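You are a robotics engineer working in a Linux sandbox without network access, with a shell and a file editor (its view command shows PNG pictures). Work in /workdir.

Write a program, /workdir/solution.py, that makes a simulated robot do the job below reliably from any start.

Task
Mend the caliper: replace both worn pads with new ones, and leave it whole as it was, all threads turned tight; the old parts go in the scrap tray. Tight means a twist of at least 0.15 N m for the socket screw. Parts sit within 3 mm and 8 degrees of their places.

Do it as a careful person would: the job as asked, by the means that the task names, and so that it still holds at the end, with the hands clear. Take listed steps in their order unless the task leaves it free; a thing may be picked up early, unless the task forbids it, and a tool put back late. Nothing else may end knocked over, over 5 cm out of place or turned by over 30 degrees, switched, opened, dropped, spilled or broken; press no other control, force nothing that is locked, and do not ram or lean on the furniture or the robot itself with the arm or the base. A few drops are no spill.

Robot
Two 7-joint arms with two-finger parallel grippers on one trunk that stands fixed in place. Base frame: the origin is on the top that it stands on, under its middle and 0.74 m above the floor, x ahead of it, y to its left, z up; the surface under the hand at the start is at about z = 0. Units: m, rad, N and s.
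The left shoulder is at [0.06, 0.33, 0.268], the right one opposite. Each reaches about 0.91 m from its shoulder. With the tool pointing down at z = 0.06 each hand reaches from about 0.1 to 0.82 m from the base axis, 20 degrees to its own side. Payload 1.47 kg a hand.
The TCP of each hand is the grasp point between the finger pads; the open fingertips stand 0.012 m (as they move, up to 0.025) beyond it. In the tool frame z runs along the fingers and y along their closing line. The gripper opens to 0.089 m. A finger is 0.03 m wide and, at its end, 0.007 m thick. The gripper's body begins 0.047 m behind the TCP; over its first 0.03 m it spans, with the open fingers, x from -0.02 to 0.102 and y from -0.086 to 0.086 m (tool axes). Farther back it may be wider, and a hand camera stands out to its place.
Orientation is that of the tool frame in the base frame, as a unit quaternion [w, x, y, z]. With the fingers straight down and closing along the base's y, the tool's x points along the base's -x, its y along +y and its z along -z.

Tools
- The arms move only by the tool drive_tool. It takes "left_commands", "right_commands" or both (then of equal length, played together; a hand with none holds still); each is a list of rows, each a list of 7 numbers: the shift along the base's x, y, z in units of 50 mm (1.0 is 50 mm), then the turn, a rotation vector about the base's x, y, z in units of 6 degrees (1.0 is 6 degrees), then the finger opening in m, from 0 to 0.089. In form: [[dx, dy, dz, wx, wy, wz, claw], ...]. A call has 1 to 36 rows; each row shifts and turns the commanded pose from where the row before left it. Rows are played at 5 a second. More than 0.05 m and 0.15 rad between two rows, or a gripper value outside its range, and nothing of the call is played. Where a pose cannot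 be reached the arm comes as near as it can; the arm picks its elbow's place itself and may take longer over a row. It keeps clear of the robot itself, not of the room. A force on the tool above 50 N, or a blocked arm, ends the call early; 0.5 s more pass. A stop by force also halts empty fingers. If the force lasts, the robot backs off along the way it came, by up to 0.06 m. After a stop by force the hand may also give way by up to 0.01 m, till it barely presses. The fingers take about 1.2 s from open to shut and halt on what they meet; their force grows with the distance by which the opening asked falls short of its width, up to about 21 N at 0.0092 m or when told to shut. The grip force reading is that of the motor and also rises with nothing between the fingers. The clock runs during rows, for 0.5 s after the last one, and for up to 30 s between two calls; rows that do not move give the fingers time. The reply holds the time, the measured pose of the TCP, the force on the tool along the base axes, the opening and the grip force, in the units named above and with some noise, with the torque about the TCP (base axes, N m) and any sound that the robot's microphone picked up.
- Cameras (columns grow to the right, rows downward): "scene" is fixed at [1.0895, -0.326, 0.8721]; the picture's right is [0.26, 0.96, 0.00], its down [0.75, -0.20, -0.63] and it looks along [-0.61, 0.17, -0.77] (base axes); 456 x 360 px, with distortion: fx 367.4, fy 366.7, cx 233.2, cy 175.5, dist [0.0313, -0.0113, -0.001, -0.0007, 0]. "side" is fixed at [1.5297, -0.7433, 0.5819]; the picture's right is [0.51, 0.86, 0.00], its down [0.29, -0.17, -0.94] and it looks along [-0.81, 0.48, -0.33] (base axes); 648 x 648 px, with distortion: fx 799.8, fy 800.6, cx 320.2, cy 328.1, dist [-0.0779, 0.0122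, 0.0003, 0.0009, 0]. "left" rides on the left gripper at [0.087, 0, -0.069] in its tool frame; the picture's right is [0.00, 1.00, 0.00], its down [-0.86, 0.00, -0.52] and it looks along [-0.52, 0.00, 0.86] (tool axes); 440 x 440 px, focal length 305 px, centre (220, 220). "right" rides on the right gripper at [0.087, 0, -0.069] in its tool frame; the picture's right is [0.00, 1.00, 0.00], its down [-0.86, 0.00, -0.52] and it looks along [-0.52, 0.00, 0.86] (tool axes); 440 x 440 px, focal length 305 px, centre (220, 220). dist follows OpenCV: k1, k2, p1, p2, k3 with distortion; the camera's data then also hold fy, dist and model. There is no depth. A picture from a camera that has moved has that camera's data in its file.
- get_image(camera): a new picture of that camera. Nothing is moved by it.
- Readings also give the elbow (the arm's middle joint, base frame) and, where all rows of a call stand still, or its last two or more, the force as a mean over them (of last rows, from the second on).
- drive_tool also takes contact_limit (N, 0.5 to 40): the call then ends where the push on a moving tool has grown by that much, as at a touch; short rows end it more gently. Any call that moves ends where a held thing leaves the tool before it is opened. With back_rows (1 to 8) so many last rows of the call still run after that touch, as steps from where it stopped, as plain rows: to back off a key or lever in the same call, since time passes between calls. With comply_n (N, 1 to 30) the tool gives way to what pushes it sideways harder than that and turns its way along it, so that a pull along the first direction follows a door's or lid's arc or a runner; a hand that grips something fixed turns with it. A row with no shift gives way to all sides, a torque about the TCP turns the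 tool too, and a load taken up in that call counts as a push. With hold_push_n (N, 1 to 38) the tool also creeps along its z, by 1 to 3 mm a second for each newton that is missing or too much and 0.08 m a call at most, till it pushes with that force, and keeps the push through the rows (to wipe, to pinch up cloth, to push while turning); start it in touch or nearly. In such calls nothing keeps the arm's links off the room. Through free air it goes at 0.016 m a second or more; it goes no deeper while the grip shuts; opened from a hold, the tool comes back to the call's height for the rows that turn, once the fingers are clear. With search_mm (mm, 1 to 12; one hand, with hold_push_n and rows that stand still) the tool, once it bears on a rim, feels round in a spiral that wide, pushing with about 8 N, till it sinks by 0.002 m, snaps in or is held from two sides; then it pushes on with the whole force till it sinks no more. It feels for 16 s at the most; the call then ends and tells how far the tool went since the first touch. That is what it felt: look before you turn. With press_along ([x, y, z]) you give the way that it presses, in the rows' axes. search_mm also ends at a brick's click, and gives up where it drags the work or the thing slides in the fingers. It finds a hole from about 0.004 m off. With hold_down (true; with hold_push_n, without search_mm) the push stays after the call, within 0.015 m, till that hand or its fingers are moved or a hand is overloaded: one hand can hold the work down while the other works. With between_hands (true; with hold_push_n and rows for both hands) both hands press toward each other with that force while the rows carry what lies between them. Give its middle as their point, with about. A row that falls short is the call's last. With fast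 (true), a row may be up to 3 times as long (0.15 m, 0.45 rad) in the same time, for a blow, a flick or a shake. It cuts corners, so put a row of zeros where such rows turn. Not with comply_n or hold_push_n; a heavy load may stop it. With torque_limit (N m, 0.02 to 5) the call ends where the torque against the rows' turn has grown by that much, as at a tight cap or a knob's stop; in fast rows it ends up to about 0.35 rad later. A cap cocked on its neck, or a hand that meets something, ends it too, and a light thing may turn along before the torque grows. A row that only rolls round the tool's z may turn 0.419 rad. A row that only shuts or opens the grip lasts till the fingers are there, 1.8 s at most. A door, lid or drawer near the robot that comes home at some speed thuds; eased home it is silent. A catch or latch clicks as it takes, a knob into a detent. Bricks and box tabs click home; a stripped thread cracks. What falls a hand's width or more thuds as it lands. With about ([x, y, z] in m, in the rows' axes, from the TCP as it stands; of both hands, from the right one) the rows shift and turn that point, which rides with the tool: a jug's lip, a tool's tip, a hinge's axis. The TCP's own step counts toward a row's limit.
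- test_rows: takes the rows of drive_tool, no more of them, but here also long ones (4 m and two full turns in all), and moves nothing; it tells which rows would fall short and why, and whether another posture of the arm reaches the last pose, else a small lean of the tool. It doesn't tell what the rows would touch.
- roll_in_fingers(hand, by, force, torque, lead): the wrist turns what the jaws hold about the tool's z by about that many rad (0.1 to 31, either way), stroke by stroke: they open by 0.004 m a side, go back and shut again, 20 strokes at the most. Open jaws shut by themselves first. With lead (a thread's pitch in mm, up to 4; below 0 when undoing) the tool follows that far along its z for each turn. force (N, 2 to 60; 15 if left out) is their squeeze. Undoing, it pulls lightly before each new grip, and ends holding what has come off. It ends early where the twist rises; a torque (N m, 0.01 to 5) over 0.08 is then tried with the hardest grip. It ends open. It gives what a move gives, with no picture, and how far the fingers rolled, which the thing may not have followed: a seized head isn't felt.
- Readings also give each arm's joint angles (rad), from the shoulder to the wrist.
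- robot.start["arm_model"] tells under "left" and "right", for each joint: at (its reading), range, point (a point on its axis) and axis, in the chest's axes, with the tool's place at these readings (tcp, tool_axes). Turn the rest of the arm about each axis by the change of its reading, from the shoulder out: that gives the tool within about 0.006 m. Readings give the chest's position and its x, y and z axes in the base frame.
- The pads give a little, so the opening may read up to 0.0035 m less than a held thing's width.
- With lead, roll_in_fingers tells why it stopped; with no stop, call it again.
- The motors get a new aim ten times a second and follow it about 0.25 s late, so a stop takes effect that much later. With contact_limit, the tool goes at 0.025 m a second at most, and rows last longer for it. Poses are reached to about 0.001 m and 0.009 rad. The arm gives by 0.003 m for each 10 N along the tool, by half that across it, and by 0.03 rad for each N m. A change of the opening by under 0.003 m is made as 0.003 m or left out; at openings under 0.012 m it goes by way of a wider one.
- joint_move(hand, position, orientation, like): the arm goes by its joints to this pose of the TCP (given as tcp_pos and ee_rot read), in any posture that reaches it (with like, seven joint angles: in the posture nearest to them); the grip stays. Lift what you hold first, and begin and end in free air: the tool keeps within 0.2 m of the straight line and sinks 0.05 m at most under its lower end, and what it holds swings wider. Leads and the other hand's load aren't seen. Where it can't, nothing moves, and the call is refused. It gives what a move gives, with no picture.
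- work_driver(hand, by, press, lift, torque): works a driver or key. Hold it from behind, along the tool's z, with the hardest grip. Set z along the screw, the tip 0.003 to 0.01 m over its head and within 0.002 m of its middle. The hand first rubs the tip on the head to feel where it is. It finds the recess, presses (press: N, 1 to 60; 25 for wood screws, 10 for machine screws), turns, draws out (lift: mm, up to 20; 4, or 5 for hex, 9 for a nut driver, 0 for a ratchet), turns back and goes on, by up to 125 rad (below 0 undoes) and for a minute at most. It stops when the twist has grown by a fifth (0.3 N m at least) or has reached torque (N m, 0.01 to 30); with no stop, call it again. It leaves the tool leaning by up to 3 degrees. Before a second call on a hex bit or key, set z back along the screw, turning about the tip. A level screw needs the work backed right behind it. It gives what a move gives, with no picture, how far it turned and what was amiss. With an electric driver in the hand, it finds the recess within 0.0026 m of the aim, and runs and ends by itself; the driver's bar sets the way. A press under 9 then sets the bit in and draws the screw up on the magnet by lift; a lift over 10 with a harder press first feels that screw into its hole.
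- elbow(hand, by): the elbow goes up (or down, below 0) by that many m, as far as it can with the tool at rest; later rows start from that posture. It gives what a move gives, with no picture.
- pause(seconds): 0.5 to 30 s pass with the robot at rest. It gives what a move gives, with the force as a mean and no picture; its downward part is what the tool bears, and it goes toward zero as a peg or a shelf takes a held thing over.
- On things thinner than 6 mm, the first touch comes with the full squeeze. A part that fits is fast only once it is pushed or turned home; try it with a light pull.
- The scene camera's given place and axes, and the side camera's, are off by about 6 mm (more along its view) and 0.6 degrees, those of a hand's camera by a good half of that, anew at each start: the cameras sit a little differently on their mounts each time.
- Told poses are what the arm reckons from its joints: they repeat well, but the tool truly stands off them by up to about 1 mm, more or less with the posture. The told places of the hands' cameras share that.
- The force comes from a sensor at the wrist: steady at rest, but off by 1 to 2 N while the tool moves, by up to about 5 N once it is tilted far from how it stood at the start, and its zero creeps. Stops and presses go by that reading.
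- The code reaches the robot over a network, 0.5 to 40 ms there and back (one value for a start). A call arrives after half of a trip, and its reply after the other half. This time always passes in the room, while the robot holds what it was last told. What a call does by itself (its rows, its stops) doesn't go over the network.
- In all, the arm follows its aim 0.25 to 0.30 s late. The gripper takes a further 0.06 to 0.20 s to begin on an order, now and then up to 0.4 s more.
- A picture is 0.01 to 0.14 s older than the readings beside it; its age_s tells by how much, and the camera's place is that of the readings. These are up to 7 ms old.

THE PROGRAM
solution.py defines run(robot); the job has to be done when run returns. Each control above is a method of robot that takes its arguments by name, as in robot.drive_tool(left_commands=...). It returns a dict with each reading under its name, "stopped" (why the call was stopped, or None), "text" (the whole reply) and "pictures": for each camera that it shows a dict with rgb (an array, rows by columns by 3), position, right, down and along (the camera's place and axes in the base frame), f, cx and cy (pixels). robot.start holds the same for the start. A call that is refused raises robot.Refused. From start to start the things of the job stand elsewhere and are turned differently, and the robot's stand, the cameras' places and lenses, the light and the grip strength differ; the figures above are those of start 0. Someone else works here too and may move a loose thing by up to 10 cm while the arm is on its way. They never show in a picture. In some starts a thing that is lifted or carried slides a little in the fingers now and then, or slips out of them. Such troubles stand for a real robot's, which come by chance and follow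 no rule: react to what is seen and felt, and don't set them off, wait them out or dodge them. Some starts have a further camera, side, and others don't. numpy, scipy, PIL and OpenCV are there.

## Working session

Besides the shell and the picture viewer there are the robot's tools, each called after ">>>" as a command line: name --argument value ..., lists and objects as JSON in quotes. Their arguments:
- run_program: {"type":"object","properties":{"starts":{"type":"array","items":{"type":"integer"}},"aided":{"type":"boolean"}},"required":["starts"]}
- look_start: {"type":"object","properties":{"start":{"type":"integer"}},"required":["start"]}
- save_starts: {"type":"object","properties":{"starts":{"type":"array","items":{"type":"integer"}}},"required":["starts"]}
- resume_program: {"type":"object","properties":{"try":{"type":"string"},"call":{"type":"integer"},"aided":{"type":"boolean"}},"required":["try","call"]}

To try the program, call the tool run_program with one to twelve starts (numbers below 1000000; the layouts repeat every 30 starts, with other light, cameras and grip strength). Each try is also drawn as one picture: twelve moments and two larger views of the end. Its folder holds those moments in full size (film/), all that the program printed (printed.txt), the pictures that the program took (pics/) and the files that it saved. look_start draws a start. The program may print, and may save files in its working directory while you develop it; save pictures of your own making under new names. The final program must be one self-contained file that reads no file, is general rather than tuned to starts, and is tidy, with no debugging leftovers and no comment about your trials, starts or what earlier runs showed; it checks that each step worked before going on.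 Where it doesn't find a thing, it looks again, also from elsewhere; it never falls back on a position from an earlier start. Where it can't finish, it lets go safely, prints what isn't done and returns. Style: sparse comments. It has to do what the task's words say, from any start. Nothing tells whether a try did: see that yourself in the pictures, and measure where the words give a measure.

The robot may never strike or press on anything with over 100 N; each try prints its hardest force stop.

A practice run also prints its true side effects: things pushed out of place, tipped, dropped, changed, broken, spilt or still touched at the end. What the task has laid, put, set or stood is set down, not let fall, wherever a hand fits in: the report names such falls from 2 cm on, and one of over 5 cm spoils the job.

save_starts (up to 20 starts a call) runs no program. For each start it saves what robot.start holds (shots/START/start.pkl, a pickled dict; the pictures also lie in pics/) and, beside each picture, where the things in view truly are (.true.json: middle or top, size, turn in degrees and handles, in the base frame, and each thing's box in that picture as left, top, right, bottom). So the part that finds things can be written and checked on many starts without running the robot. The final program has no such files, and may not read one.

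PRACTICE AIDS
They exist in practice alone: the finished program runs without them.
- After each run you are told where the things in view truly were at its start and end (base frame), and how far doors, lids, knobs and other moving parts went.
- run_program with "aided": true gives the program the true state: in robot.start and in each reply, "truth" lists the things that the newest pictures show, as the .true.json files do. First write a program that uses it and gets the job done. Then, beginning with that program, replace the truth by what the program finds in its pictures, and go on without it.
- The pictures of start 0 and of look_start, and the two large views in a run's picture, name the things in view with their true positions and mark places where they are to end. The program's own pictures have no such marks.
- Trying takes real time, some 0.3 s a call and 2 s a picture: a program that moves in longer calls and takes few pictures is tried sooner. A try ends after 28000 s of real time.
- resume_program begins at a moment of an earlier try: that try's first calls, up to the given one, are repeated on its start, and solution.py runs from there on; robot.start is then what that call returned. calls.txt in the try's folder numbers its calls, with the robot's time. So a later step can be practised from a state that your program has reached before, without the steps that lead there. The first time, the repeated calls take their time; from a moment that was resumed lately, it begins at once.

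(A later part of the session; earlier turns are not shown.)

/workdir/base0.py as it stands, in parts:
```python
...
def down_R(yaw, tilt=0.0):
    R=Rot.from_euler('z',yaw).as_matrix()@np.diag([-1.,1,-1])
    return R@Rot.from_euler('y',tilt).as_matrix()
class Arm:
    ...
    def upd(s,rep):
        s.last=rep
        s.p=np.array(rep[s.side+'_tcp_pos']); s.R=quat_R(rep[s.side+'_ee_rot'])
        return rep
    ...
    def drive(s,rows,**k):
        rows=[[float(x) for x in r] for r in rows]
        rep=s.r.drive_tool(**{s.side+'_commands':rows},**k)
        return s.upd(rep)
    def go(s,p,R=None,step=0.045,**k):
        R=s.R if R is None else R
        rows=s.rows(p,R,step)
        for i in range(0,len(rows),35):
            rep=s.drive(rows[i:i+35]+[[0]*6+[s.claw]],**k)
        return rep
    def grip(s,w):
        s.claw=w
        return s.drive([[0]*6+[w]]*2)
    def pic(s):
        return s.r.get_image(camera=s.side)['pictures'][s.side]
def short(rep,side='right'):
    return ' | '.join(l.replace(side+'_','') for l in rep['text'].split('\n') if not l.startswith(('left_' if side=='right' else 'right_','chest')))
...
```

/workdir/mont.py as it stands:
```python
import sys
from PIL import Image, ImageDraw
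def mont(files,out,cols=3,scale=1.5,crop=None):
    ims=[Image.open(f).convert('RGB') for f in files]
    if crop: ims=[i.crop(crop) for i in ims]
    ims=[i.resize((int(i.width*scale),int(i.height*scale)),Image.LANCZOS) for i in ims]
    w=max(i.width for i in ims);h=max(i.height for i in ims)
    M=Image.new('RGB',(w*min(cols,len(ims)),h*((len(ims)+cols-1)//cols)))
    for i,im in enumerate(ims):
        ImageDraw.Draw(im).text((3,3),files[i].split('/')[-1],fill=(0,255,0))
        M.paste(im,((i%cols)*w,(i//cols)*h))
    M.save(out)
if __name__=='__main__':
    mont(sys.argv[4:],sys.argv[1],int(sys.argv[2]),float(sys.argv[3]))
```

View /workdir/v/a.png

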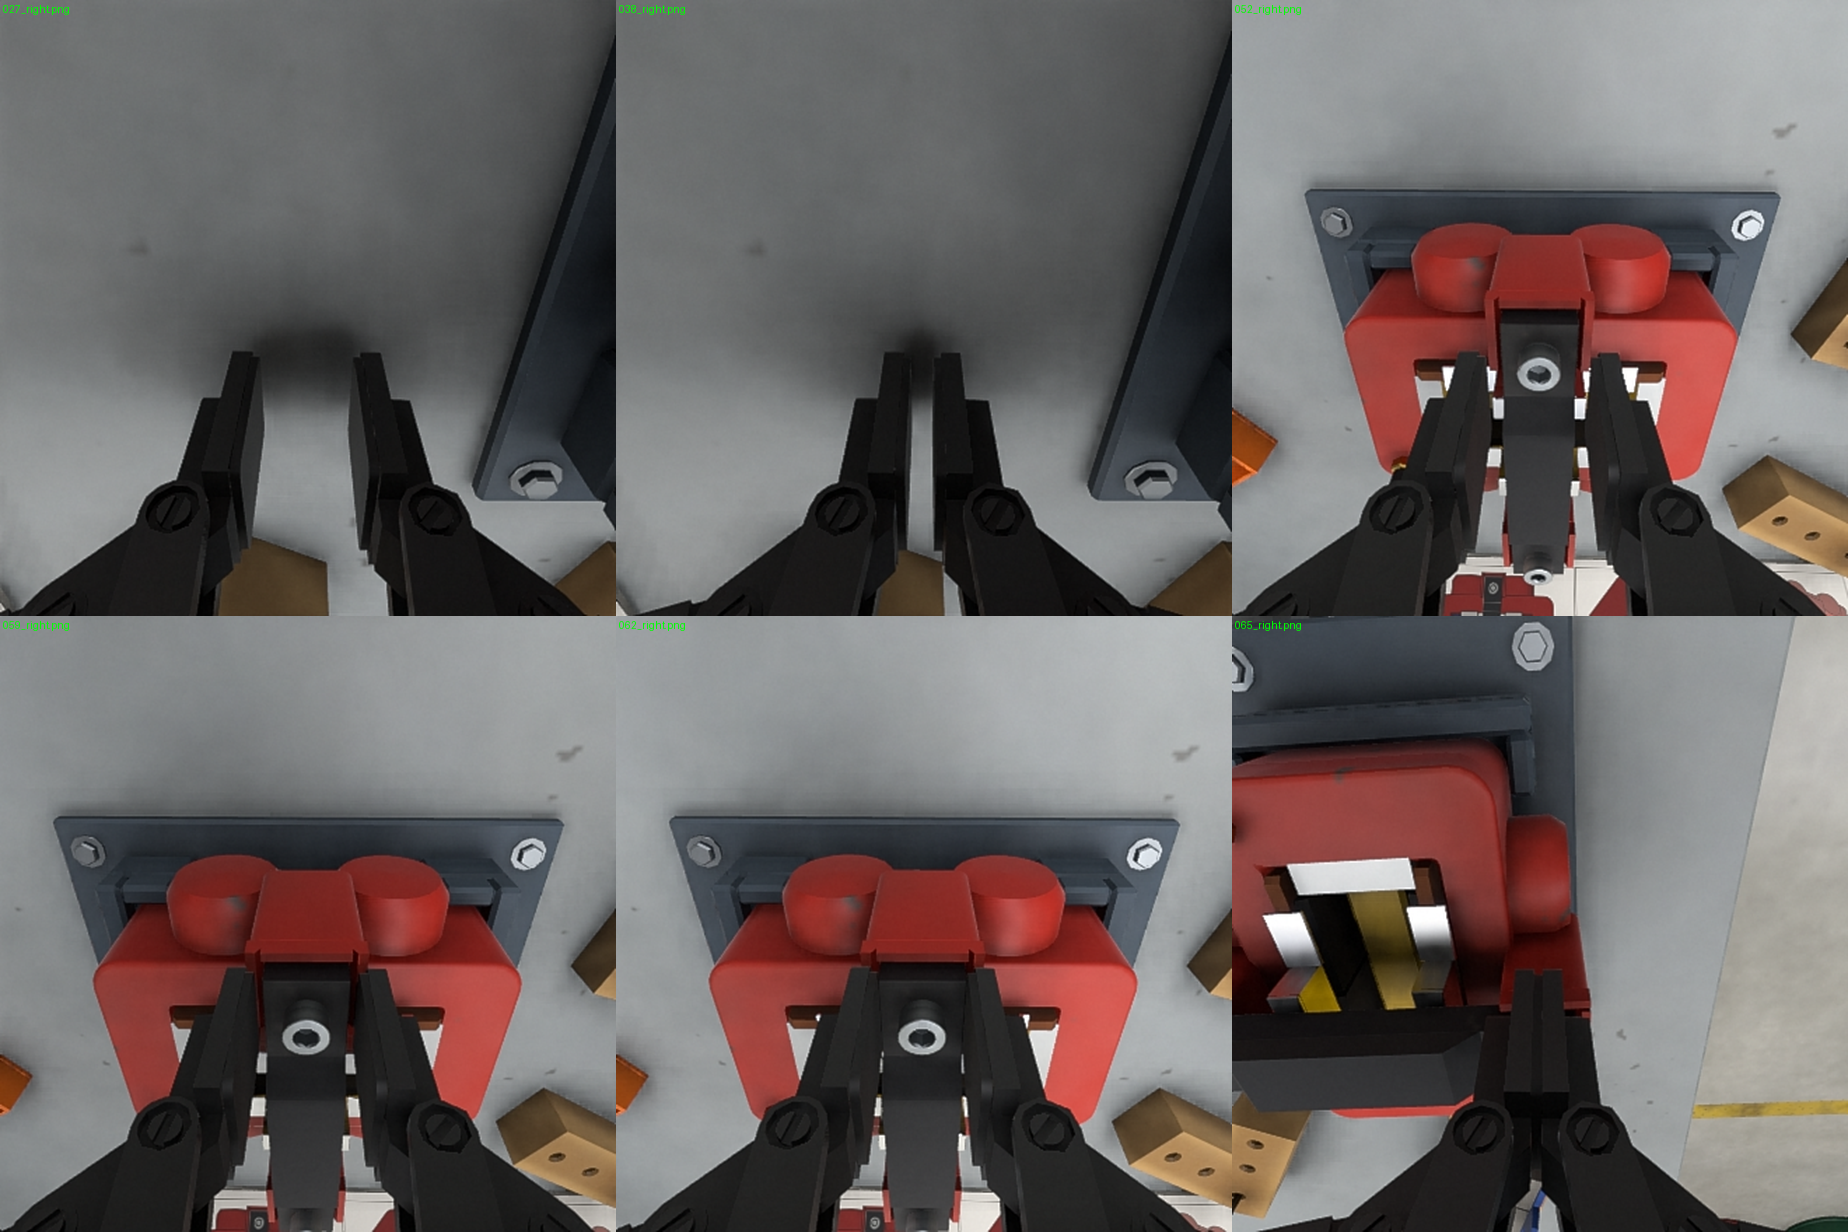

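```bash
cd /workdir; cat base0.py > solution.py; cat >> solution.py <<'E'
import re
def sh(rep): return re.sub(r'joint angles.*?\] \| elbow.*?\]','',short(rep))
def tr(rep,names):
    for t in rep.get('truth',[]):
        if t['name'] in names: print('    T',t['name'],t.get('centre'),t['yaw'],t.get('tilt'))
def run(robot):
    st=robot.start
    a=Arm(robot,'right',st)
    D=np.radians
    t0=time.time()
    a.claw=0.021
    S=np.array([0.5657+0.058*0.7071,-0.1414+0.058*0.7071,0.1468])
    a.go([0.5,-0.2,0.3],down_R(D(-90)))
    a.go(S+[0,0,0.03],down_R(D(-150)))
    a.go(S,down_R(D(-150)),step=0.01)
    print(sh(a.grip(0))); a.pic()
    for i in range(3):
        print(sh(a.drive([[0,0,0,0,0,1,0]]*2+[[0]*7]*2)))
    r=robot.get_image(camera='right'); tr(r,['socket screw'])
    a.grip(0.021)
    a.go(a.p+[0,0,0.08])
    print('time',time.time()-t0)
    a.claw=0.05
    K=np.array([0.599,-0.461,0.100])
    a.go(K+[0,0,0.1],down_R(D(-167)))
    a.pic()
    a.go(K,down_R(D(-167)),step=0.02)
    print(sh(a.grip(0))); a.pic()
    print(sh(a.go(K+[0,0,0.15],step=0.02)))
    r=robot.get_image(camera='right'); tr(r,['hex key'])
    a.go([S[0],S[1],0.25],down_R(D(-165)))
    print(sh(a.go([S[0],S[1],0.128+0.006+0.094],down_R(D(-165)),step=0.01)))
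    r=robot.get_image(camera='right'); tr(r,['hex key','socket screw'])
    print('time',time.time()-t0)
    rep=a.upd(robot.work_driver(hand='right',by=-12,press=10,lift=5,torque=3)); print(short(rep),time.time()-t0)
    print({k:v for k,v in rep.items() if not k.startswith(('left','right_','text','chest'))})
    r=robot.get_image(camera='right'); tr(r,['hex key','socket screw'])
E
```

```text
(no output)
```

>>> run_program --starts '[0]' --aided true

```text
start 0: the program ran to its end; ended at 86 s after 23 calls; force stops 0; side effects: cal key is still touched; picture: runs/006_start0/film.png
truly, at the start (base frame, m): new brake pad middle [0.762, -0.29, 0.04], turned 118.0 degrees; pad spring middle [0.583, -0.124, 0.099], turned 135.0 degrees; new brake pad middle [0.719, -0.313, 0.04], turned 118.0 degrees; pad spring middle [0.549, -0.158, 0.099], turned 135.0 degrees; retaining bar middle [0.566, -0.141, 0.119], turned 135.0 degrees; socket screw middle [0.607, -0.1, 0.114], turned 135.0 degrees; socket screw middle [0.525, -0.182, 0.114], turned 135.0 degrees; worn pad middle [0.582, -0.125, 0.072], turned 135.0 degrees; worn pad middle [0.55, -0.157, 0.072], turned -45.0 degrees; scrap tray top [0.272, 0.018, 0.004], turned 169.0 degrees; leaflet middle [0.364, -0.46, 0.133], turned 134.0 degrees; brake caliper middle [0.566, -0.141, 0.072], turned 135.0 degrees; hex key middle [0.599, -0.461, 0.054], turned -167.0 degrees; scrap tray middle [0.272, 0.018, 0.015], turned 169.0 degrees; key holder middle [0.591, -0.427, 0.018], turned 103.0 degrees
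truly, at the end (base frame, m): new brake pad middle [0.762, -0.29, 0.04], turned 118.0 degrees; pad spring middle [0.583, -0.124, 0.099], turned 135.0 degrees; new brake pad middle [0.719, -0.313, 0.04], turned 118.0 degrees; pad spring middle [0.549, -0.158, 0.099], turned 135.0 degrees; retaining bar middle [0.566, -0.141, 0.119], turned 135.0 degrees; socket screw middle [0.607, -0.1, 0.117], turned 49.0 degrees; socket screw middle [0.525, -0.182, 0.114], turned 135.0 degrees; worn pad middle [0.582, -0.125, 0.072], turned 135.0 degrees; worn pad middle [0.55, -0.157, 0.072], turned -45.0 degrees; scrap tray top [0.272, 0.018, 0.004], turned 169.0 degrees; hex key middle [0.606, -0.1, 0.179], turned -5.0 degrees; brake caliper middle [0.566, -0.141, 0.072], turned 135.0 degrees; pad holder middle [0.742, -0.301, 0.013], turned 118.0 degrees; key holder middle [0.592, -0.427, 0.018], turned 103.0 degrees; scrap tray middle [0.272, 0.018, 0.015], turned 169.0 degrees; leaflet middle [0.364, -0.46, 0.133], turned 134.0 degrees
 | elbow: [0.22, -0.2741, 0.513] | turned: -9.46 175.8685884475708
{'stopped': None, 't': 86.5, 'turned': -9.46, 'truth': [{'name': 'new brake pad', 'centre': [0.762, -0.29, 0.04], 'size': [0.104, 0.016, 0.068], 'yaw': 118.0, 'tilt': 4, 'foot_top_z': [0.005, 0.074]}, {'name': 'pad spring', 'centre': [0.583, -0.124, 0.099], 'size': [0.08, 0.013, 0.018], 'yaw': 135.0, 'tilt': 1, 'foot_top_z': [0.09, 0.108]}, {'name': 'new brake pad', 'centre': [0.719, -0.313, 0.04], 'size': [0.104, 0.016, 0.068], 'yaw': 118.0, 'tilt': 4, 'foot_top_z': [0.005, 0.074]}, {'name': 'pad spring', 'centre': [0.549, -0.158, 0.099], 'size': [0.08, 0.013, 0.018], 'yaw': 135.0, 'tilt': 1, 'foot_top_z': [0.09, 0.108]}, {'name': 'retaining bar', 'centre': [0.566, -0.141, 0.119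], 'size': [0.024, 0.142, 0.02], 'yaw': 135.0, 'tilt': 0, 'foot_top_z': [0.109, 0.129]}, {'name': 'socket screw', 'centre': [0.607, -0.1, 0.117], 'size': [0.013, 0.013, 0.028], 'yaw': 49.0, 'tilt': 0, 'foot_top_z': [0.103, 0.131]}, {'name': 'socket screw', 'centre': [0.525, -0.182, 0.114], 'size': [0.013, 0.013, 0.028], 'yaw': 135.0, 'tilt': 0, 'foot_top_z': [0.1, 0.128]}, {'name': 'worn pad', 'centre': [0.582, -0.125, 0.072], 'size': [0.104, 0.01, 0.068], 'yaw': 135.0, 'tilt': 1, 'foot_top_z': [0.038, 0.106]}, {'name': 'worn pad', 'centre': [0.55, -0.157, 0.072], 'size': [0.104, 0.01, 0.068], 'yaw': -45.0, 'tilt': 1, 'foot_top_z': [0.038, 0.106]}, {'name': 'scrap tray', 'top': [0.272, 0.018, 0.004], 'size': [0.158, 0.158], 'yaw': 169.0}, {'name': 'hex key', 'centre': [0.606, -0.1, 0.179], 'size': [0.07, 0.018, 0.095], 'yaw': -5.0, 'tilt': 1, 'foot_top_z': [0.131, 0.227]}, {'name': 'brake caliper', 'centre': [0.566, -0.141, 0.072], 'size': [0.164, 0.152, 0.084], 'yaw': 135.0, 'tilt': 0, 'foot_top_z': [0.03, 0.115]}, {'name': 'pad holder', 'centre': [0.742, -0.301, 0.013], 'size': [0.132, 0.096, 0.026], 'yaw': 118.0, 'tilt': 0, 'foot_top_z': [0.0, 0.026]}, {'name': 'key holder', 'centre': [0.592, -0.427, 0.018], 'size': [0.132, 0.05, 0.036], 'yaw': 103.0, 'tilt': 0, 'foot_top_z': [0.0, 0.036]}, {'name': 'scrap tray', 'centre': [0.272, 0.018, 0.015], 'size': [0.17, 0.17, 0.03], 'yaw': 169.0, 'tilt': 0, 'foot_top_z': [0.0, 0.03]}, {'name': 'leaflet', 'centre': [0.364, -0.46, 0.133], 'size': [0.42, 0.193, 0.265], 'yaw': 134.0, 'tilt': 0, 'foot_top_z': [0.0, 0.265]}], 'pictures': {}}
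    T socket screw [0.607, -0.1, 0.117] 49.0 0
    T socket screw [0.525, -0.182, 0.114] 135.0 0
    T hex key [0.606, -0.1, 0.179] -5.0 1
```

```bash
cd /workdir; cat runs/006_start0/printed.txt | cut -c1-600 | grep -v "^{'stopped"; cat runs/006_start0/calls.txt | tr '\n' ';'; python3 mont.py v/a.png 3 1.4 $(ls runs/006_start0/pics/*right.png | tail -n +2 | tail -6)
```

```text
t: 8.4 | tcp_pos: [0.6061, -0.1007, 0.1472] | ee_rot: [-0.001, 0.965, 0.261, 0.002] | wrist_force: [-0.2, 2.6, 1.8] | mean force: [0.39, 2.0, 1.89] | moment: [0.0, 0.01, 0.05] | opening: 0.0128 | finger_force: 21.2 |  | right joints allow a turn about the tool's z of: [2.618, -2.967]
t: 9.7 | tcp_pos: [0.6064, -0.1005, 0.1476] | ee_rot: [-0.002, 0.934, 0.358, 0.002] | wrist_force: [0.7, 3.2, 0.7] | mean force: [0.63, 3.04, 0.55] | moment: [0.0, 0.0, 0.08] | opening: 0.0116 | finger_force: 20.8 |  | right joints allow a turn about the tool's z of: [2.793, -2.793]
t: 11.1 | tcp_pos: [0.6065, -0.1005, 0.148] | ee_rot: [-0.004, 0.892, 0.452, 0.003] | wrist_force: [-1.1, 1.9, 3.0] | mean force: [-1.03, 2.09, 2.73] | moment: [-0.03, 0.07, -0.1] | opening: 0.0116 | finger_force: 20.8 |  | right joints allow a turn about the tool's z of: [3.142, -2.443]
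t: 12.4 | tcp_pos: [0.6065, -0.1005, 0.148] | ee_rot: [-0.004, 0.839, 0.544, 0.001] | wrist_force: [-0.6, 1.8, 3.0] | mean force: [-0.56, 1.85, 2.78] | moment: [-0.04, 0.05, -0.01] | opening: 0.0116 | finger_force: 20.8 |  | right joints allow a turn about the tool's z of: [3.316, -2.269]
    T socket screw [0.607, -0.1, 0.115] 153.0 0
    T socket screw [0.525, -0.182, 0.114] 135.0 0
time 33.86082172393799
t: 20.7 | tcp_pos: [0.5987, -0.4608, 0.0999] | ee_rot: [0.0, 0.994, 0.113, 0.001] | wrist_force: [0.0, 0.5, 0.1] | mean force: [-0.01, 0.49, 0.11] | moment: [-0.04, 0.02, 0.01] | opening: 0.018 | finger_force: 20.1 |  | right joints allow a turn about the tool's z of: [4.189, -2.618]
t: 23.0 | tcp_pos: [0.5985, -0.4608, 0.2503] | ee_rot: [0.0, 0.994, 0.112, 0.001] | wrist_force: [0.1, 0.2, -0.5] | moment: [-0.03, 0.02, 0.0] | opening: 0.018 | finger_force: 20.6 |  | right joints allow a turn about the tool's z of: [4.189, -2.443]
    T hex key [0.599, -0.461, 0.204] -167.0 0
t: 26.9 | tcp_pos: [0.6072, -0.1012, 0.2277] | ee_rot: [-0.001, 0.991, 0.131, -0.002] | wrist_force: [0.1, 0.7, -0.2] | moment: [-0.11, 0.02, 0.01] | opening: 0.018 | finger_force: 20.9 |  | right joints allow a turn about the tool's z of: [3.316, -3.142]
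    T socket screw [0.607, -0.1, 0.115] 153.0 0
    T socket screw [0.525, -0.182, 0.114] 135.0 0
    T hex key [0.607, -0.101, 0.181] -165.0 0
time 45.91822028160095
t: 86.5 | tcp_pos: [0.6056, -0.1004, 0.2272] | ee_rot: [-0.003, 0.042, 0.999, -0.003] | wrist_force: [-0.1, 0.2, -0.3] | moment: [-0.04, -0.02, 0.0] | opening: 0.018 | finger_force: 20.6 | joint angles: [0.293, 0.428, 0.134, 1.478, -0.059, 1.246, -2.621] | elbow: [0.22, -0.2741, 0.513] | turned: -9.46 175.8685884475708
    T socket screw [0.607, -0.1, 0.117] 49.0 0
    T socket screw [0.525, -0.182, 0.114] 135.0 0
    T hex key [0.606, -0.1, 0.179] -5.0 1
1 3.2 s drive_tool;2 5.5 s drive_tool;3 6.8 s drive_tool;4 8.4 s drive_tool;5 8.4 s get_image;6 9.7 s drive_tool;7 11.1 s drive_tool;8 12.4 s drive_tool;9 12.4 s get_image;10 13.5 s drive_tool;11 14.7 s drive_tool;12 17.2 s drive_tool;13 17.2 s get_image;14 19.1 s drive_tool;15 20.7 s drive_tool;16 20.7 s get_image;17 23.0 s drive_tool;18 23.0 s get_image;19 25.6 s drive_tool;20 26.9 s drive_tool;21 26.9 s get_image;22 86.5 s work_driver;23 86.5 s get_image;
```

View /workdir/v/a.png

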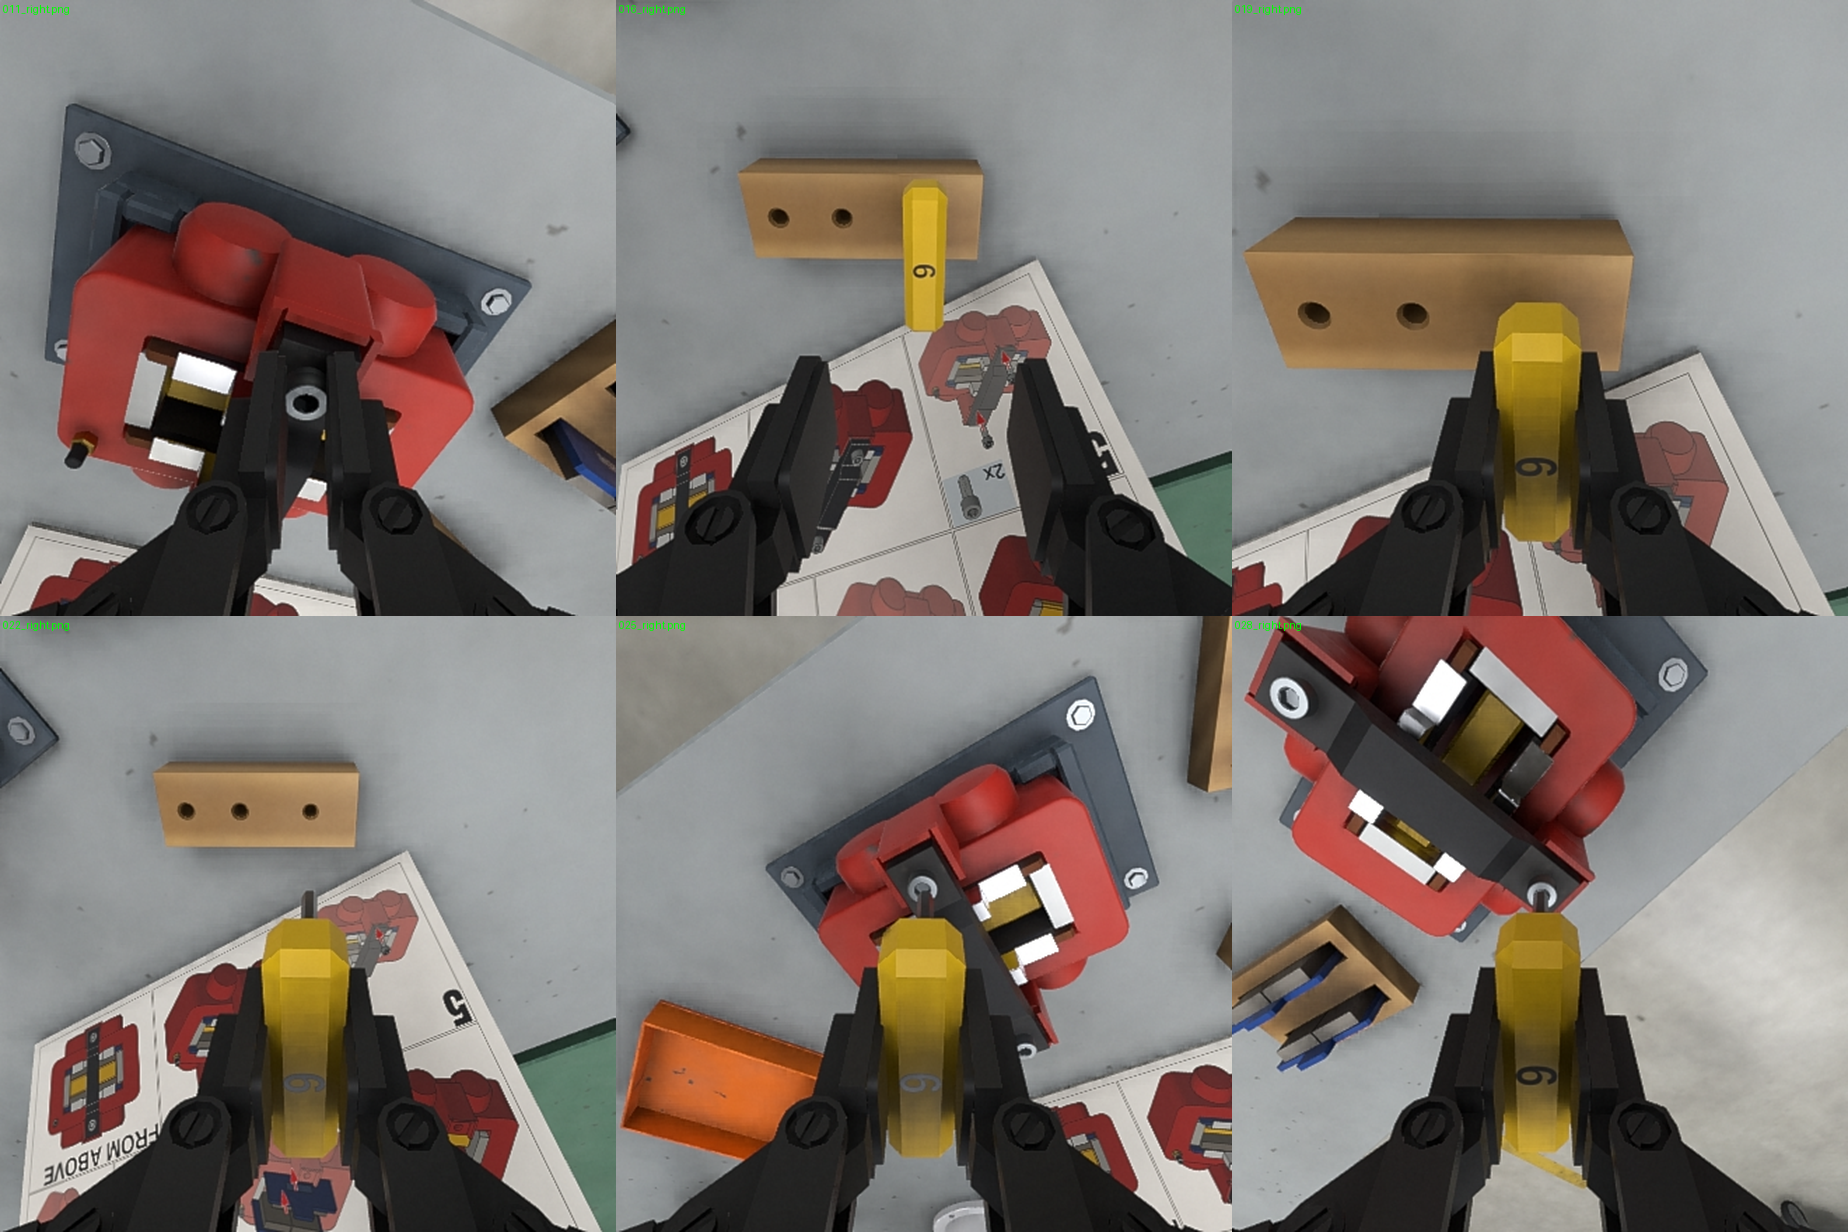

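```bash
cd /workdir; cat > base1.py <<'E'
import numpy as np, cv2, time, pickle, re
from scipy.spatial.transform import Rotation as Rot
D=np.radians
def quat_R(q): return Rot.from_quat([q[1],q[2],q[3],q[0]]).as_matrix()
def R_quat(R):
    q=Rot.from_matrix(R).as_quat(); return [float(x) for x in (q[3],q[0],q[1],q[2])]
def down_R(yaw, tilt=0.0):
    R=Rot.from_euler('z',yaw).as_matrix()@np.diag([-1.,1,-1])
    return R@Rot.from_euler('y',tilt).as_matrix()
def short(rep,side='right'):
    return ' | '.join(l.replace(side+'_','') for l in rep['text'].split('\n') if not l.startswith(('left_' if side=='right' else 'right_','chest')))
def tr(rep,names):
    for t in rep.get('truth',[]):
        if t['name'] in names: print('    T',t['name'],t.get('centre'),t['yaw'],t.get('tilt'),t.get('foot_top_z'))
class Arm:
    def __init__(s,robot,side,st):
        s.r=robot; s.side=side; s.upd(st); s.claw=0.089 if s.w>0.08 else (0.0 if st[side+'_finger_force']>8 else s.w)
        s.cp,s.cR=s.p.copy(),s.R.copy()
    def upd(s,rep):
        s.last=rep; g=lambda k: np.array(rep[s.side+'_'+k])
        s.p=g('tcp_pos'); s.R=quat_R(g('ee_rot')); s.q=g('joint angles'); s.w=float(g('opening'))
        s.F=np.array(rep.get(s.side+'_mean force',rep.get('mean force',g('wrist_force')))); s.M=g('moment')
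        return rep
    def say(s,tag=''):
        e=(s.p-s.cp)*1000; w=Rot.from_matrix(s.R@s.cR.T).as_rotvec()*1000
        extra=[l for l in s.last['text'].split('\n') if not l.startswith(('left_','right_','chest','t:','right joints','left joints'))]
        print(tag,'t',s.last['t'],'p',s.p,'e',np.round(e,1),np.round(w),'F',s.F,'M',s.M,'w',s.w,'q',np.round(s.q,2),extra or '')
    def rows(s,p,R,step=0.045,astep=0.14):
        d=np.array(p)-s.cp; w=Rot.from_matrix(R@s.cR.T).as_rotvec()
        n=int(max(1,np.ceil(np.linalg.norm(d)/step),np.ceil(np.linalg.norm(w)/astep)))
        return [list(d/n/0.05)+list(w/n/np.radians(6))+[s.claw]]*n
    def drive(s,rows,**k):
        rows=[[float(x) for x in r] for r in rows]
        rep=s.upd(s.r.drive_tool(**{s.side+'_commands':rows},**k))
        for r in rows:
            s.cp=s.cp+np.array(r[:3])*0.05; s.cR=Rot.from_rotvec(np.array(r[3:6])*D(6)).as_matrix()@s.cR
        s.claw=rows[-1][6]
        if rep['stopped']: s.cp=s.p.copy()
        return rep
    def go(s,p,R=None,step=0.045,hold=1,**k):
        R=s.cR if R is None else R
        rows=s.rows(p,R,step)
        for i in range(0,len(rows),33):
            rep=s.drive(rows[i:i+33]+[[0]*6+[s.claw]]*hold,**k)
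            if rep['stopped']: break
        return rep
    def grip(s,w): return s.drive([[0]*6+[w]]*2)
    def pic(s):
        r=s.r.get_image(camera=s.side); s.truth=r
        return r['pictures'][s.side]
    def roll(s,ang,dz=0,step=0.4):
        n=int(np.ceil(abs(ang)/step))
        return [[0,0,dz/n/0.05,0,0,ang/n/D(6),s.claw]]*n
C0=np.array([0.5657,-0.1414,0]); U=np.array([-0.70711,0.70711,0]); V=np.array([0.70711,0.70711,0]); Z=np.array([0,0,1.])
E
cat base1.py > solution.py; cat >> solution.py <<'E'
def run(robot):
    a=Arm(robot,'right',robot.start)
    t0=time.time()
    a.claw=0.020
    S=C0+0.058*V
    rep=a.upd(robot.joint_move(hand='right',position=[0.55,-0.15,0.25],orientation=R_quat(down_R(D(-160))),like=[0.3,0.3,0.1,1.6,0,1.3,0]))
    a.cp=np.array([0.55,-0.15,0.25]); a.cR=down_R(D(-160)); a.say('jm'); print(list(rep))
    a.go(S+Z*0.18); a.say()
    a.drive(a.roll(D(-130))); a.say()
    z=0.1238+0.0253
    a.go(S+Z*z,step=0.01); a.say()
    for i in range(9):
        a.grip(0); a.say('grip'); 
        if i==0:
            for k in range(4):
                a.drive(a.roll(D(10))); a.say('  r'); tr(a.last,['socket screw'])
            a.drive(a.roll(D(220),0.00125*260/360)); 
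        else: a.drive(a.roll(D(260),0.00125*260/360))
        a.say('turn'); 
        a.pic(); tr(a.truth,['socket screw'])
        if i>=3:
            a.drive([[0,0,0.03,0,0,0,0]]+[[0]*7]*2); a.say('pull')
            a.drive([[0,0,-0.03,0,0,0,0]])
        up=0.005 if i<3 else 0
        a.claw=0.02
        a.drive([[0]*6+[0.02]]+[[0,0,up/0.05,0,0,0,0.02]]+a.roll(D(-260))+[[0,0,-up/0.05,0,0,0,0.02]]); a.say('back')
    print('time',time.time()-t0)
E
```

```text
(no output)
```

>>> run_program --starts '[0,3]' --aided true

```text
start 0: the program ran to its end; ended at 95 s after 56 calls; force stops 0; side effects: none; picture: runs/007_start0/film.png
truly, at the start (base frame, m): new brake pad middle [0.762, -0.29, 0.04], turned 118.0 degrees; pad spring middle [0.583, -0.124, 0.099], turned 135.0 degrees; new brake pad middle [0.719, -0.313, 0.04], turned 118.0 degrees; pad spring middle [0.549, -0.158, 0.099], turned 135.0 degrees; retaining bar middle [0.566, -0.141, 0.119], turned 135.0 degrees; socket screw middle [0.607, -0.1, 0.114], turned 135.0 degrees; socket screw middle [0.525, -0.182, 0.114], turned 135.0 degrees; worn pad middle [0.582, -0.125, 0.072], turned 135.0 degrees; worn pad middle [0.55, -0.157, 0.072], turned -45.0 degrees; scrap tray top [0.272, 0.018, 0.004], turned 169.0 degrees; leaflet middle [0.364, -0.46, 0.133], turned 134.0 degrees; brake caliper middle [0.566, -0.141, 0.072], turned 135.0 degrees; hex key middle [0.599, -0.461, 0.054], turned -167.0 degrees; scrap tray middle [0.272, 0.018, 0.015], turned 169.0 degrees; key holder middle [0.591, -0.427, 0.018], turned 103.0 degrees
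truly, at the end (base frame, m): new brake pad middle [0.762, -0.29, 0.04], turned 118.0 degrees; pad spring middle [0.583, -0.124, 0.099], turned 135.0 degrees; new brake pad middle [0.719, -0.313, 0.04], turned 118.0 degrees; pad spring middle [0.549, -0.158, 0.099], turned 135.0 degrees; retaining bar middle [0.566, -0.141, 0.119], turned 135.0 degrees; socket screw middle [0.607, -0.1, 0.121], turned 109.0 degrees; socket screw middle [0.525, -0.182, 0.114], turned 135.0 degrees; worn pad middle [0.582, -0.125, 0.072], turned 135.0 degrees; worn pad middle [0.55, -0.157, 0.072], turned -45.0 degrees; scrap tray top [0.272, 0.018, 0.004], turned 169.0 degrees; brake caliper middle [0.566, -0.141, 0.072], turned 135.0 degrees; pad holder middle [0.742, -0.301, 0.013], turned 118.0 degrees; key holder middle [0.591, -0.427, 0.018], turned 103.0 degrees; hex key middle [0.599, -0.461, 0.054], turned -167.0 degrees; scrap tray middle [0.272, 0.018, 0.015], turned 169.0 degrees; leaflet middle [0.364, -0.46, 0.133], turned 134.0 degrees
0.2] M [ 0.  -0.1  0. ] w 0.0116 q [ 0.04  0.51  0.44  1.61 -0.24  1.08 -2.08] 
    T socket screw [0.607, -0.1, 0.12] 60.0 0 [0.106, 0.134]
    T socket screw [0.525, -0.182, 0.114] 135.0 0 [0.1, 0.128]
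pull t 72.9 p [ 0.6065 -0.1002  0.1572] e [-0.2  0.2  0.3] [-1. -2.  4.] F [ 1.21  0.78 -3.69] M [ 0.   -0.13  0.02] w 0.0116 q [ 0.04  0.51  0.44  1.61 -0.24  1.08 -2.07] 
back t 77.6 p [ 0.6073 -0.1003  0.1575] e [0.6 0.1 2.1] [ 0.  3. -2.] F [0.  0.1 0.5] M [-0.02  0.    0.  ] w 0.0201 q [ 0.63  0.49 -0.28  1.6   0.15  1.07  2.22] 
grip t 78.9 p [ 0.6074 -0.1     0.1588] e [0.7 0.4 3.4] [ 2.  1. -2.] F [-0.54  0.42  2.03] M [-0.02  0.    0.  ] w 0.0 q [ 0.63  0.49 -0.28  1.6   0.15  1.07  2.22] 
turn t 79.8 p [ 0.6071 -0.1004  0.1589] e [0. 0. 0.] [ 3.000e+00 -1.000e+00  2.614e+03] F [-0.6  0.4  3.4] M [-0.06  0.    0.  ] w 0.0 q [ 0.51  0.48 -0.14  1.61  0.08  1.06  1.4 ] ['stopped in row 3 (right hand): the held thing left the tool; the commanded pose is now the measured one']
    T socket screw [0.607, -0.1, 0.121] 99.0 0 [0.107, 0.135]
    T socket screw [0.525, -0.182, 0.114] 135.0 0 [0.1, 0.128]
pull t 81.0 p [ 0.607  -0.1007  0.1605] e [-0.1 -0.3  0.1] [ 3.000e+00 -1.000e+00  2.614e+03] F [-0.01  0.25  0.36] M [0.   0.02 0.01] w 0.0 q [ 0.51  0.48 -0.14  1.6   0.08  1.07  1.4 ] 
back t 84.8 p [ 0.6069 -0.1006  0.1587] e [-0.2 -0.2 -0.2] [-1.000e+00 -3.000e+00 -1.172e+03] F [0.3 0.3 0. ] M [-0.05  0.04  0.  ] w 0.0201 q [ 1.2   0.79 -1.11  1.57  0.73  1.25  3.06] ['right hand out of reach, approached as far as the arm can: row 8 (row 8: the arm would meet the other arm; short by 0.0 m and 0.227 rad)']
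grip t 86.3 p [ 0.607  -0.1004  0.159 ] e [-0.1  0.   0.1] [-1.000e+00 -3.000e+00 -1.172e+03] F [0.01 0.41 0.33] M [-0.07  0.02  0.01] w 0.0 q [ 1.2   0.78 -1.11  1.57  0.73  1.25  3.06] 
turn t 89.2 p [ 0.6075 -0.1013  0.1598] e [ 0.4 -0.9 -0. ] [    0.     0. -1166.] F [ 0.   0.4 -0.2] M [-0.06 -0.01  0.01] w 0.0 q [ 0.66  0.49 -0.33  1.6   0.18  1.08 -1.17] 
    T socket screw [0.607, -0.1, 0.121] 109.0 0 [0.107, 0.135]
    T socket screw [0.525, -0.182, 0.114] 135.0 0 [0.1, 0.128]
pull t 90.4 p [ 0.6073 -0.1009  0.1621] e [ 0.2 -0.5  0.8] [    0.     0. -1172.] F [0.06 0.49 0.09] M [-0.11  0.02  0.  ] w 0.0 q [ 0.67  0.49 -0.33  1.6   0.18  1.08 -1.16] 
back t 95.2 p [ 0.6072 -0.1004  0.1603] e [0.1 0.  0.5] [    2.    -3. -1172.] F [0.1 0.1 0.3] M [-0.03  0.02  0.01] w 0.0201 q [ 1.19  0.78 -1.1   1.57  0.72  1.24  3.07] 
time 150.6094934940338

start 3: the program ran to its end; ended at 85 s after 56 calls; force stops 0; side effects: none; picture: runs/007_start3/film.png
truly, at the start (base frame, m): new brake pad middle [0.747, -0.333, 0.04], turned 145.0 degrees; pad spring middle [0.583, -0.124, 0.099], turned 135.0 degrees; new brake pad middle [0.719, -0.373, 0.04], turned 145.0 degrees; pad spring middle [0.549, -0.158, 0.099], turned 135.0 degrees; retaining bar middle [0.566, -0.141, 0.119], turned 135.0 degrees; socket screw middle [0.607, -0.1, 0.114], turned 135.0 degrees; socket screw middle [0.525, -0.182, 0.114], turned 135.0 degrees; worn pad middle [0.582, -0.125, 0.072], turned 135.0 degrees; worn pad middle [0.55, -0.157, 0.072], turned -45.0 degrees; scrap tray top [0.273, -0.058, 0.004], turned 137.0 degrees; leaflet middle [0.377, -0.489, 0.133], turned 143.0 degrees; scrap tray middle [0.273, -0.058, 0.015], turned 137.0 degrees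; brake caliper middle [0.566, -0.141, 0.072], turned 135.0 degrees
truly, at the end (base frame, m): new brake pad middle [0.747, -0.333, 0.04], turned 145.0 degrees; pad spring middle [0.583, -0.124, 0.099], turned 135.0 degrees; new brake pad middle [0.719, -0.373, 0.04], turned 145.0 degrees; pad spring middle [0.549, -0.158, 0.099], turned 135.0 degrees; retaining bar middle [0.566, -0.141, 0.119], turned 135.0 degrees; socket screw middle [0.607, -0.1, 0.118], turned 42.0 degrees; socket screw middle [0.525, -0.182, 0.114], turned 135.0 degrees; worn pad middle [0.582, -0.125, 0.072], turned 135.0 degrees; worn pad middle [0.55, -0.157, 0.072], turned -45.0 degrees; scrap tray top [0.273, -0.058, 0.004], turned 137.0 degrees; brake caliper middle [0.566, -0.141, 0.072], turned 135.0 degrees; pad holder middle [0.734, -0.351, 0.013], turned 145.0 degrees; scrap tray middle [0.273, -0.058, 0.015], turned 137.0 degrees; key holder middle [0.678, -0.479, 0.018], turned 137.0 degrees; hex key middle [0.704, -0.503, 0.054], turned -133.0 degrees; leaflet middle [0.377, -0.489, 0.133], turned 143.0 degrees
1.14  2.35] ['stopped in row 3 (right hand): the held thing left the tool; the commanded pose is now the measured one']
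    T socket screw [0.607, -0.1, 0.118] 22.0 0 [0.104, 0.132]
    T socket screw [0.525, -0.182, 0.114] 135.0 0 [0.1, 0.128]
pull t 61.2 p [ 0.6073 -0.1014  0.1574] e [-0.4  0.3  0.2] [   0.    0. 1411.] F [ 0.05  0.03 -0.16] M [-0.03  0.01  0.  ] w 0.0 q [ 1.02  0.62 -0.81  1.59  0.48  1.14  2.36] 
back t 63.8 p [ 0.6078 -0.1017  0.1555] e [ 0.1  0.  -0.2] [ 1.00e+00  3.00e+00 -1.11e+03] F [ 0.1  0.  -0.2] M [0. 0. 0.] w 0.02 q [ 1.11  0.7  -0.96  1.58  0.6   1.18  3.06] ['right hand out of reach, approached as far as the arm can: row 5 (row 5: the arm would meet the other arm; short by 0.0 m and 0.367 rad)']
grip t 65.4 p [ 0.6077 -0.1016  0.1558] e [0.  0.1 0.1] [ 1.00e+00  3.00e+00 -1.11e+03] F [0.17 0.24 0.11] M [-0.04  0.04  0.  ] w 0.0 q [ 1.11  0.7  -0.95  1.58  0.6   1.18  3.06] 
turn t 68.3 p [ 0.6072 -0.1009  0.1573] e [-0.5  0.8  0.7] [ 1.000e+00 -3.000e+00 -1.101e+03] F [0.3 0.2 0. ] M [-0.02  0.03  0.01] w 0.0 q [ 0.54  0.48 -0.17  1.61  0.09  1.06 -1.18] 
    T socket screw [0.607, -0.1, 0.118] 42.0 0 [0.104, 0.132]
    T socket screw [0.525, -0.182, 0.114] 135.0 0 [0.1, 0.128]
pull t 69.5 p [ 0.6075 -0.1011  0.1587] e [-0.2  0.6  0.6] [ 1.000e+00 -3.000e+00 -1.108e+03] F [ 0.1   0.11 -0.11] M [-0.02  0.02  0.  ] w 0.0 q [ 0.54  0.48 -0.17  1.61  0.09  1.06 -1.17] 
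back t 74.1 p [ 0.6077 -0.1014  0.1567] e [0.  0.3 0.1] [ 3.00e+00 -1.00e+00 -1.11e+03] F [ 0.   0.1 -0.1] M [-0.02  0.01  0.  ] w 0.02 q [ 1.12  0.7  -0.96  1.58  0.61  1.18  3.06] 
grip t 75.7 p [ 0.6078 -0.1015  0.1567] e [0.1 0.2 0.1] [ 3.00e+00 -1.00e+00 -1.11e+03] F [ 0.06  0.12 -0.14] M [-0.01  0.02  0.  ] w 0.0 q [ 1.11  0.7  -0.96  1.58  0.6   1.18  3.06] 
turn t 78.8 p [ 0.6078 -0.1017  0.1589] e [0.1 0.  1.4] [ 1.000e+00 -3.000e+00 -1.101e+03] F [ 0.1 -0.1  0.1] M [-0.01  0.01  0.  ] w 0.0 q [ 0.53  0.48 -0.17  1.61  0.09  1.06 -1.18] 
    T socket screw [0.607, -0.1, 0.118] 42.0 0 [0.104, 0.132]
    T socket screw [0.525, -0.182, 0.114] 135.0 0 [0.1, 0.128]
pull t 79.9 p [ 0.6077 -0.1016  0.16  ] e [0.  0.1 1. ] [ 1.000e+00 -3.000e+00 -1.105e+03] F [ 0.13  0.17 -0.18] M [-0.04  0.    0.  ] w 0.0 q [ 0.54  0.48 -0.17  1.61  0.09  1.06 -1.17] 
back t 84.6 p [ 0.6076 -0.1011  0.1585] e [-0.1  0.6  1. ] [ 2.000e+00  1.000e+00 -1.106e+03] F [ 0.1  0.  -0.2] M [-0.01  0.    0.  ] w 0.02 q [ 1.12  0.7  -0.96  1.58  0.61  1.19  3.06] 
time 120.32538533210754
```

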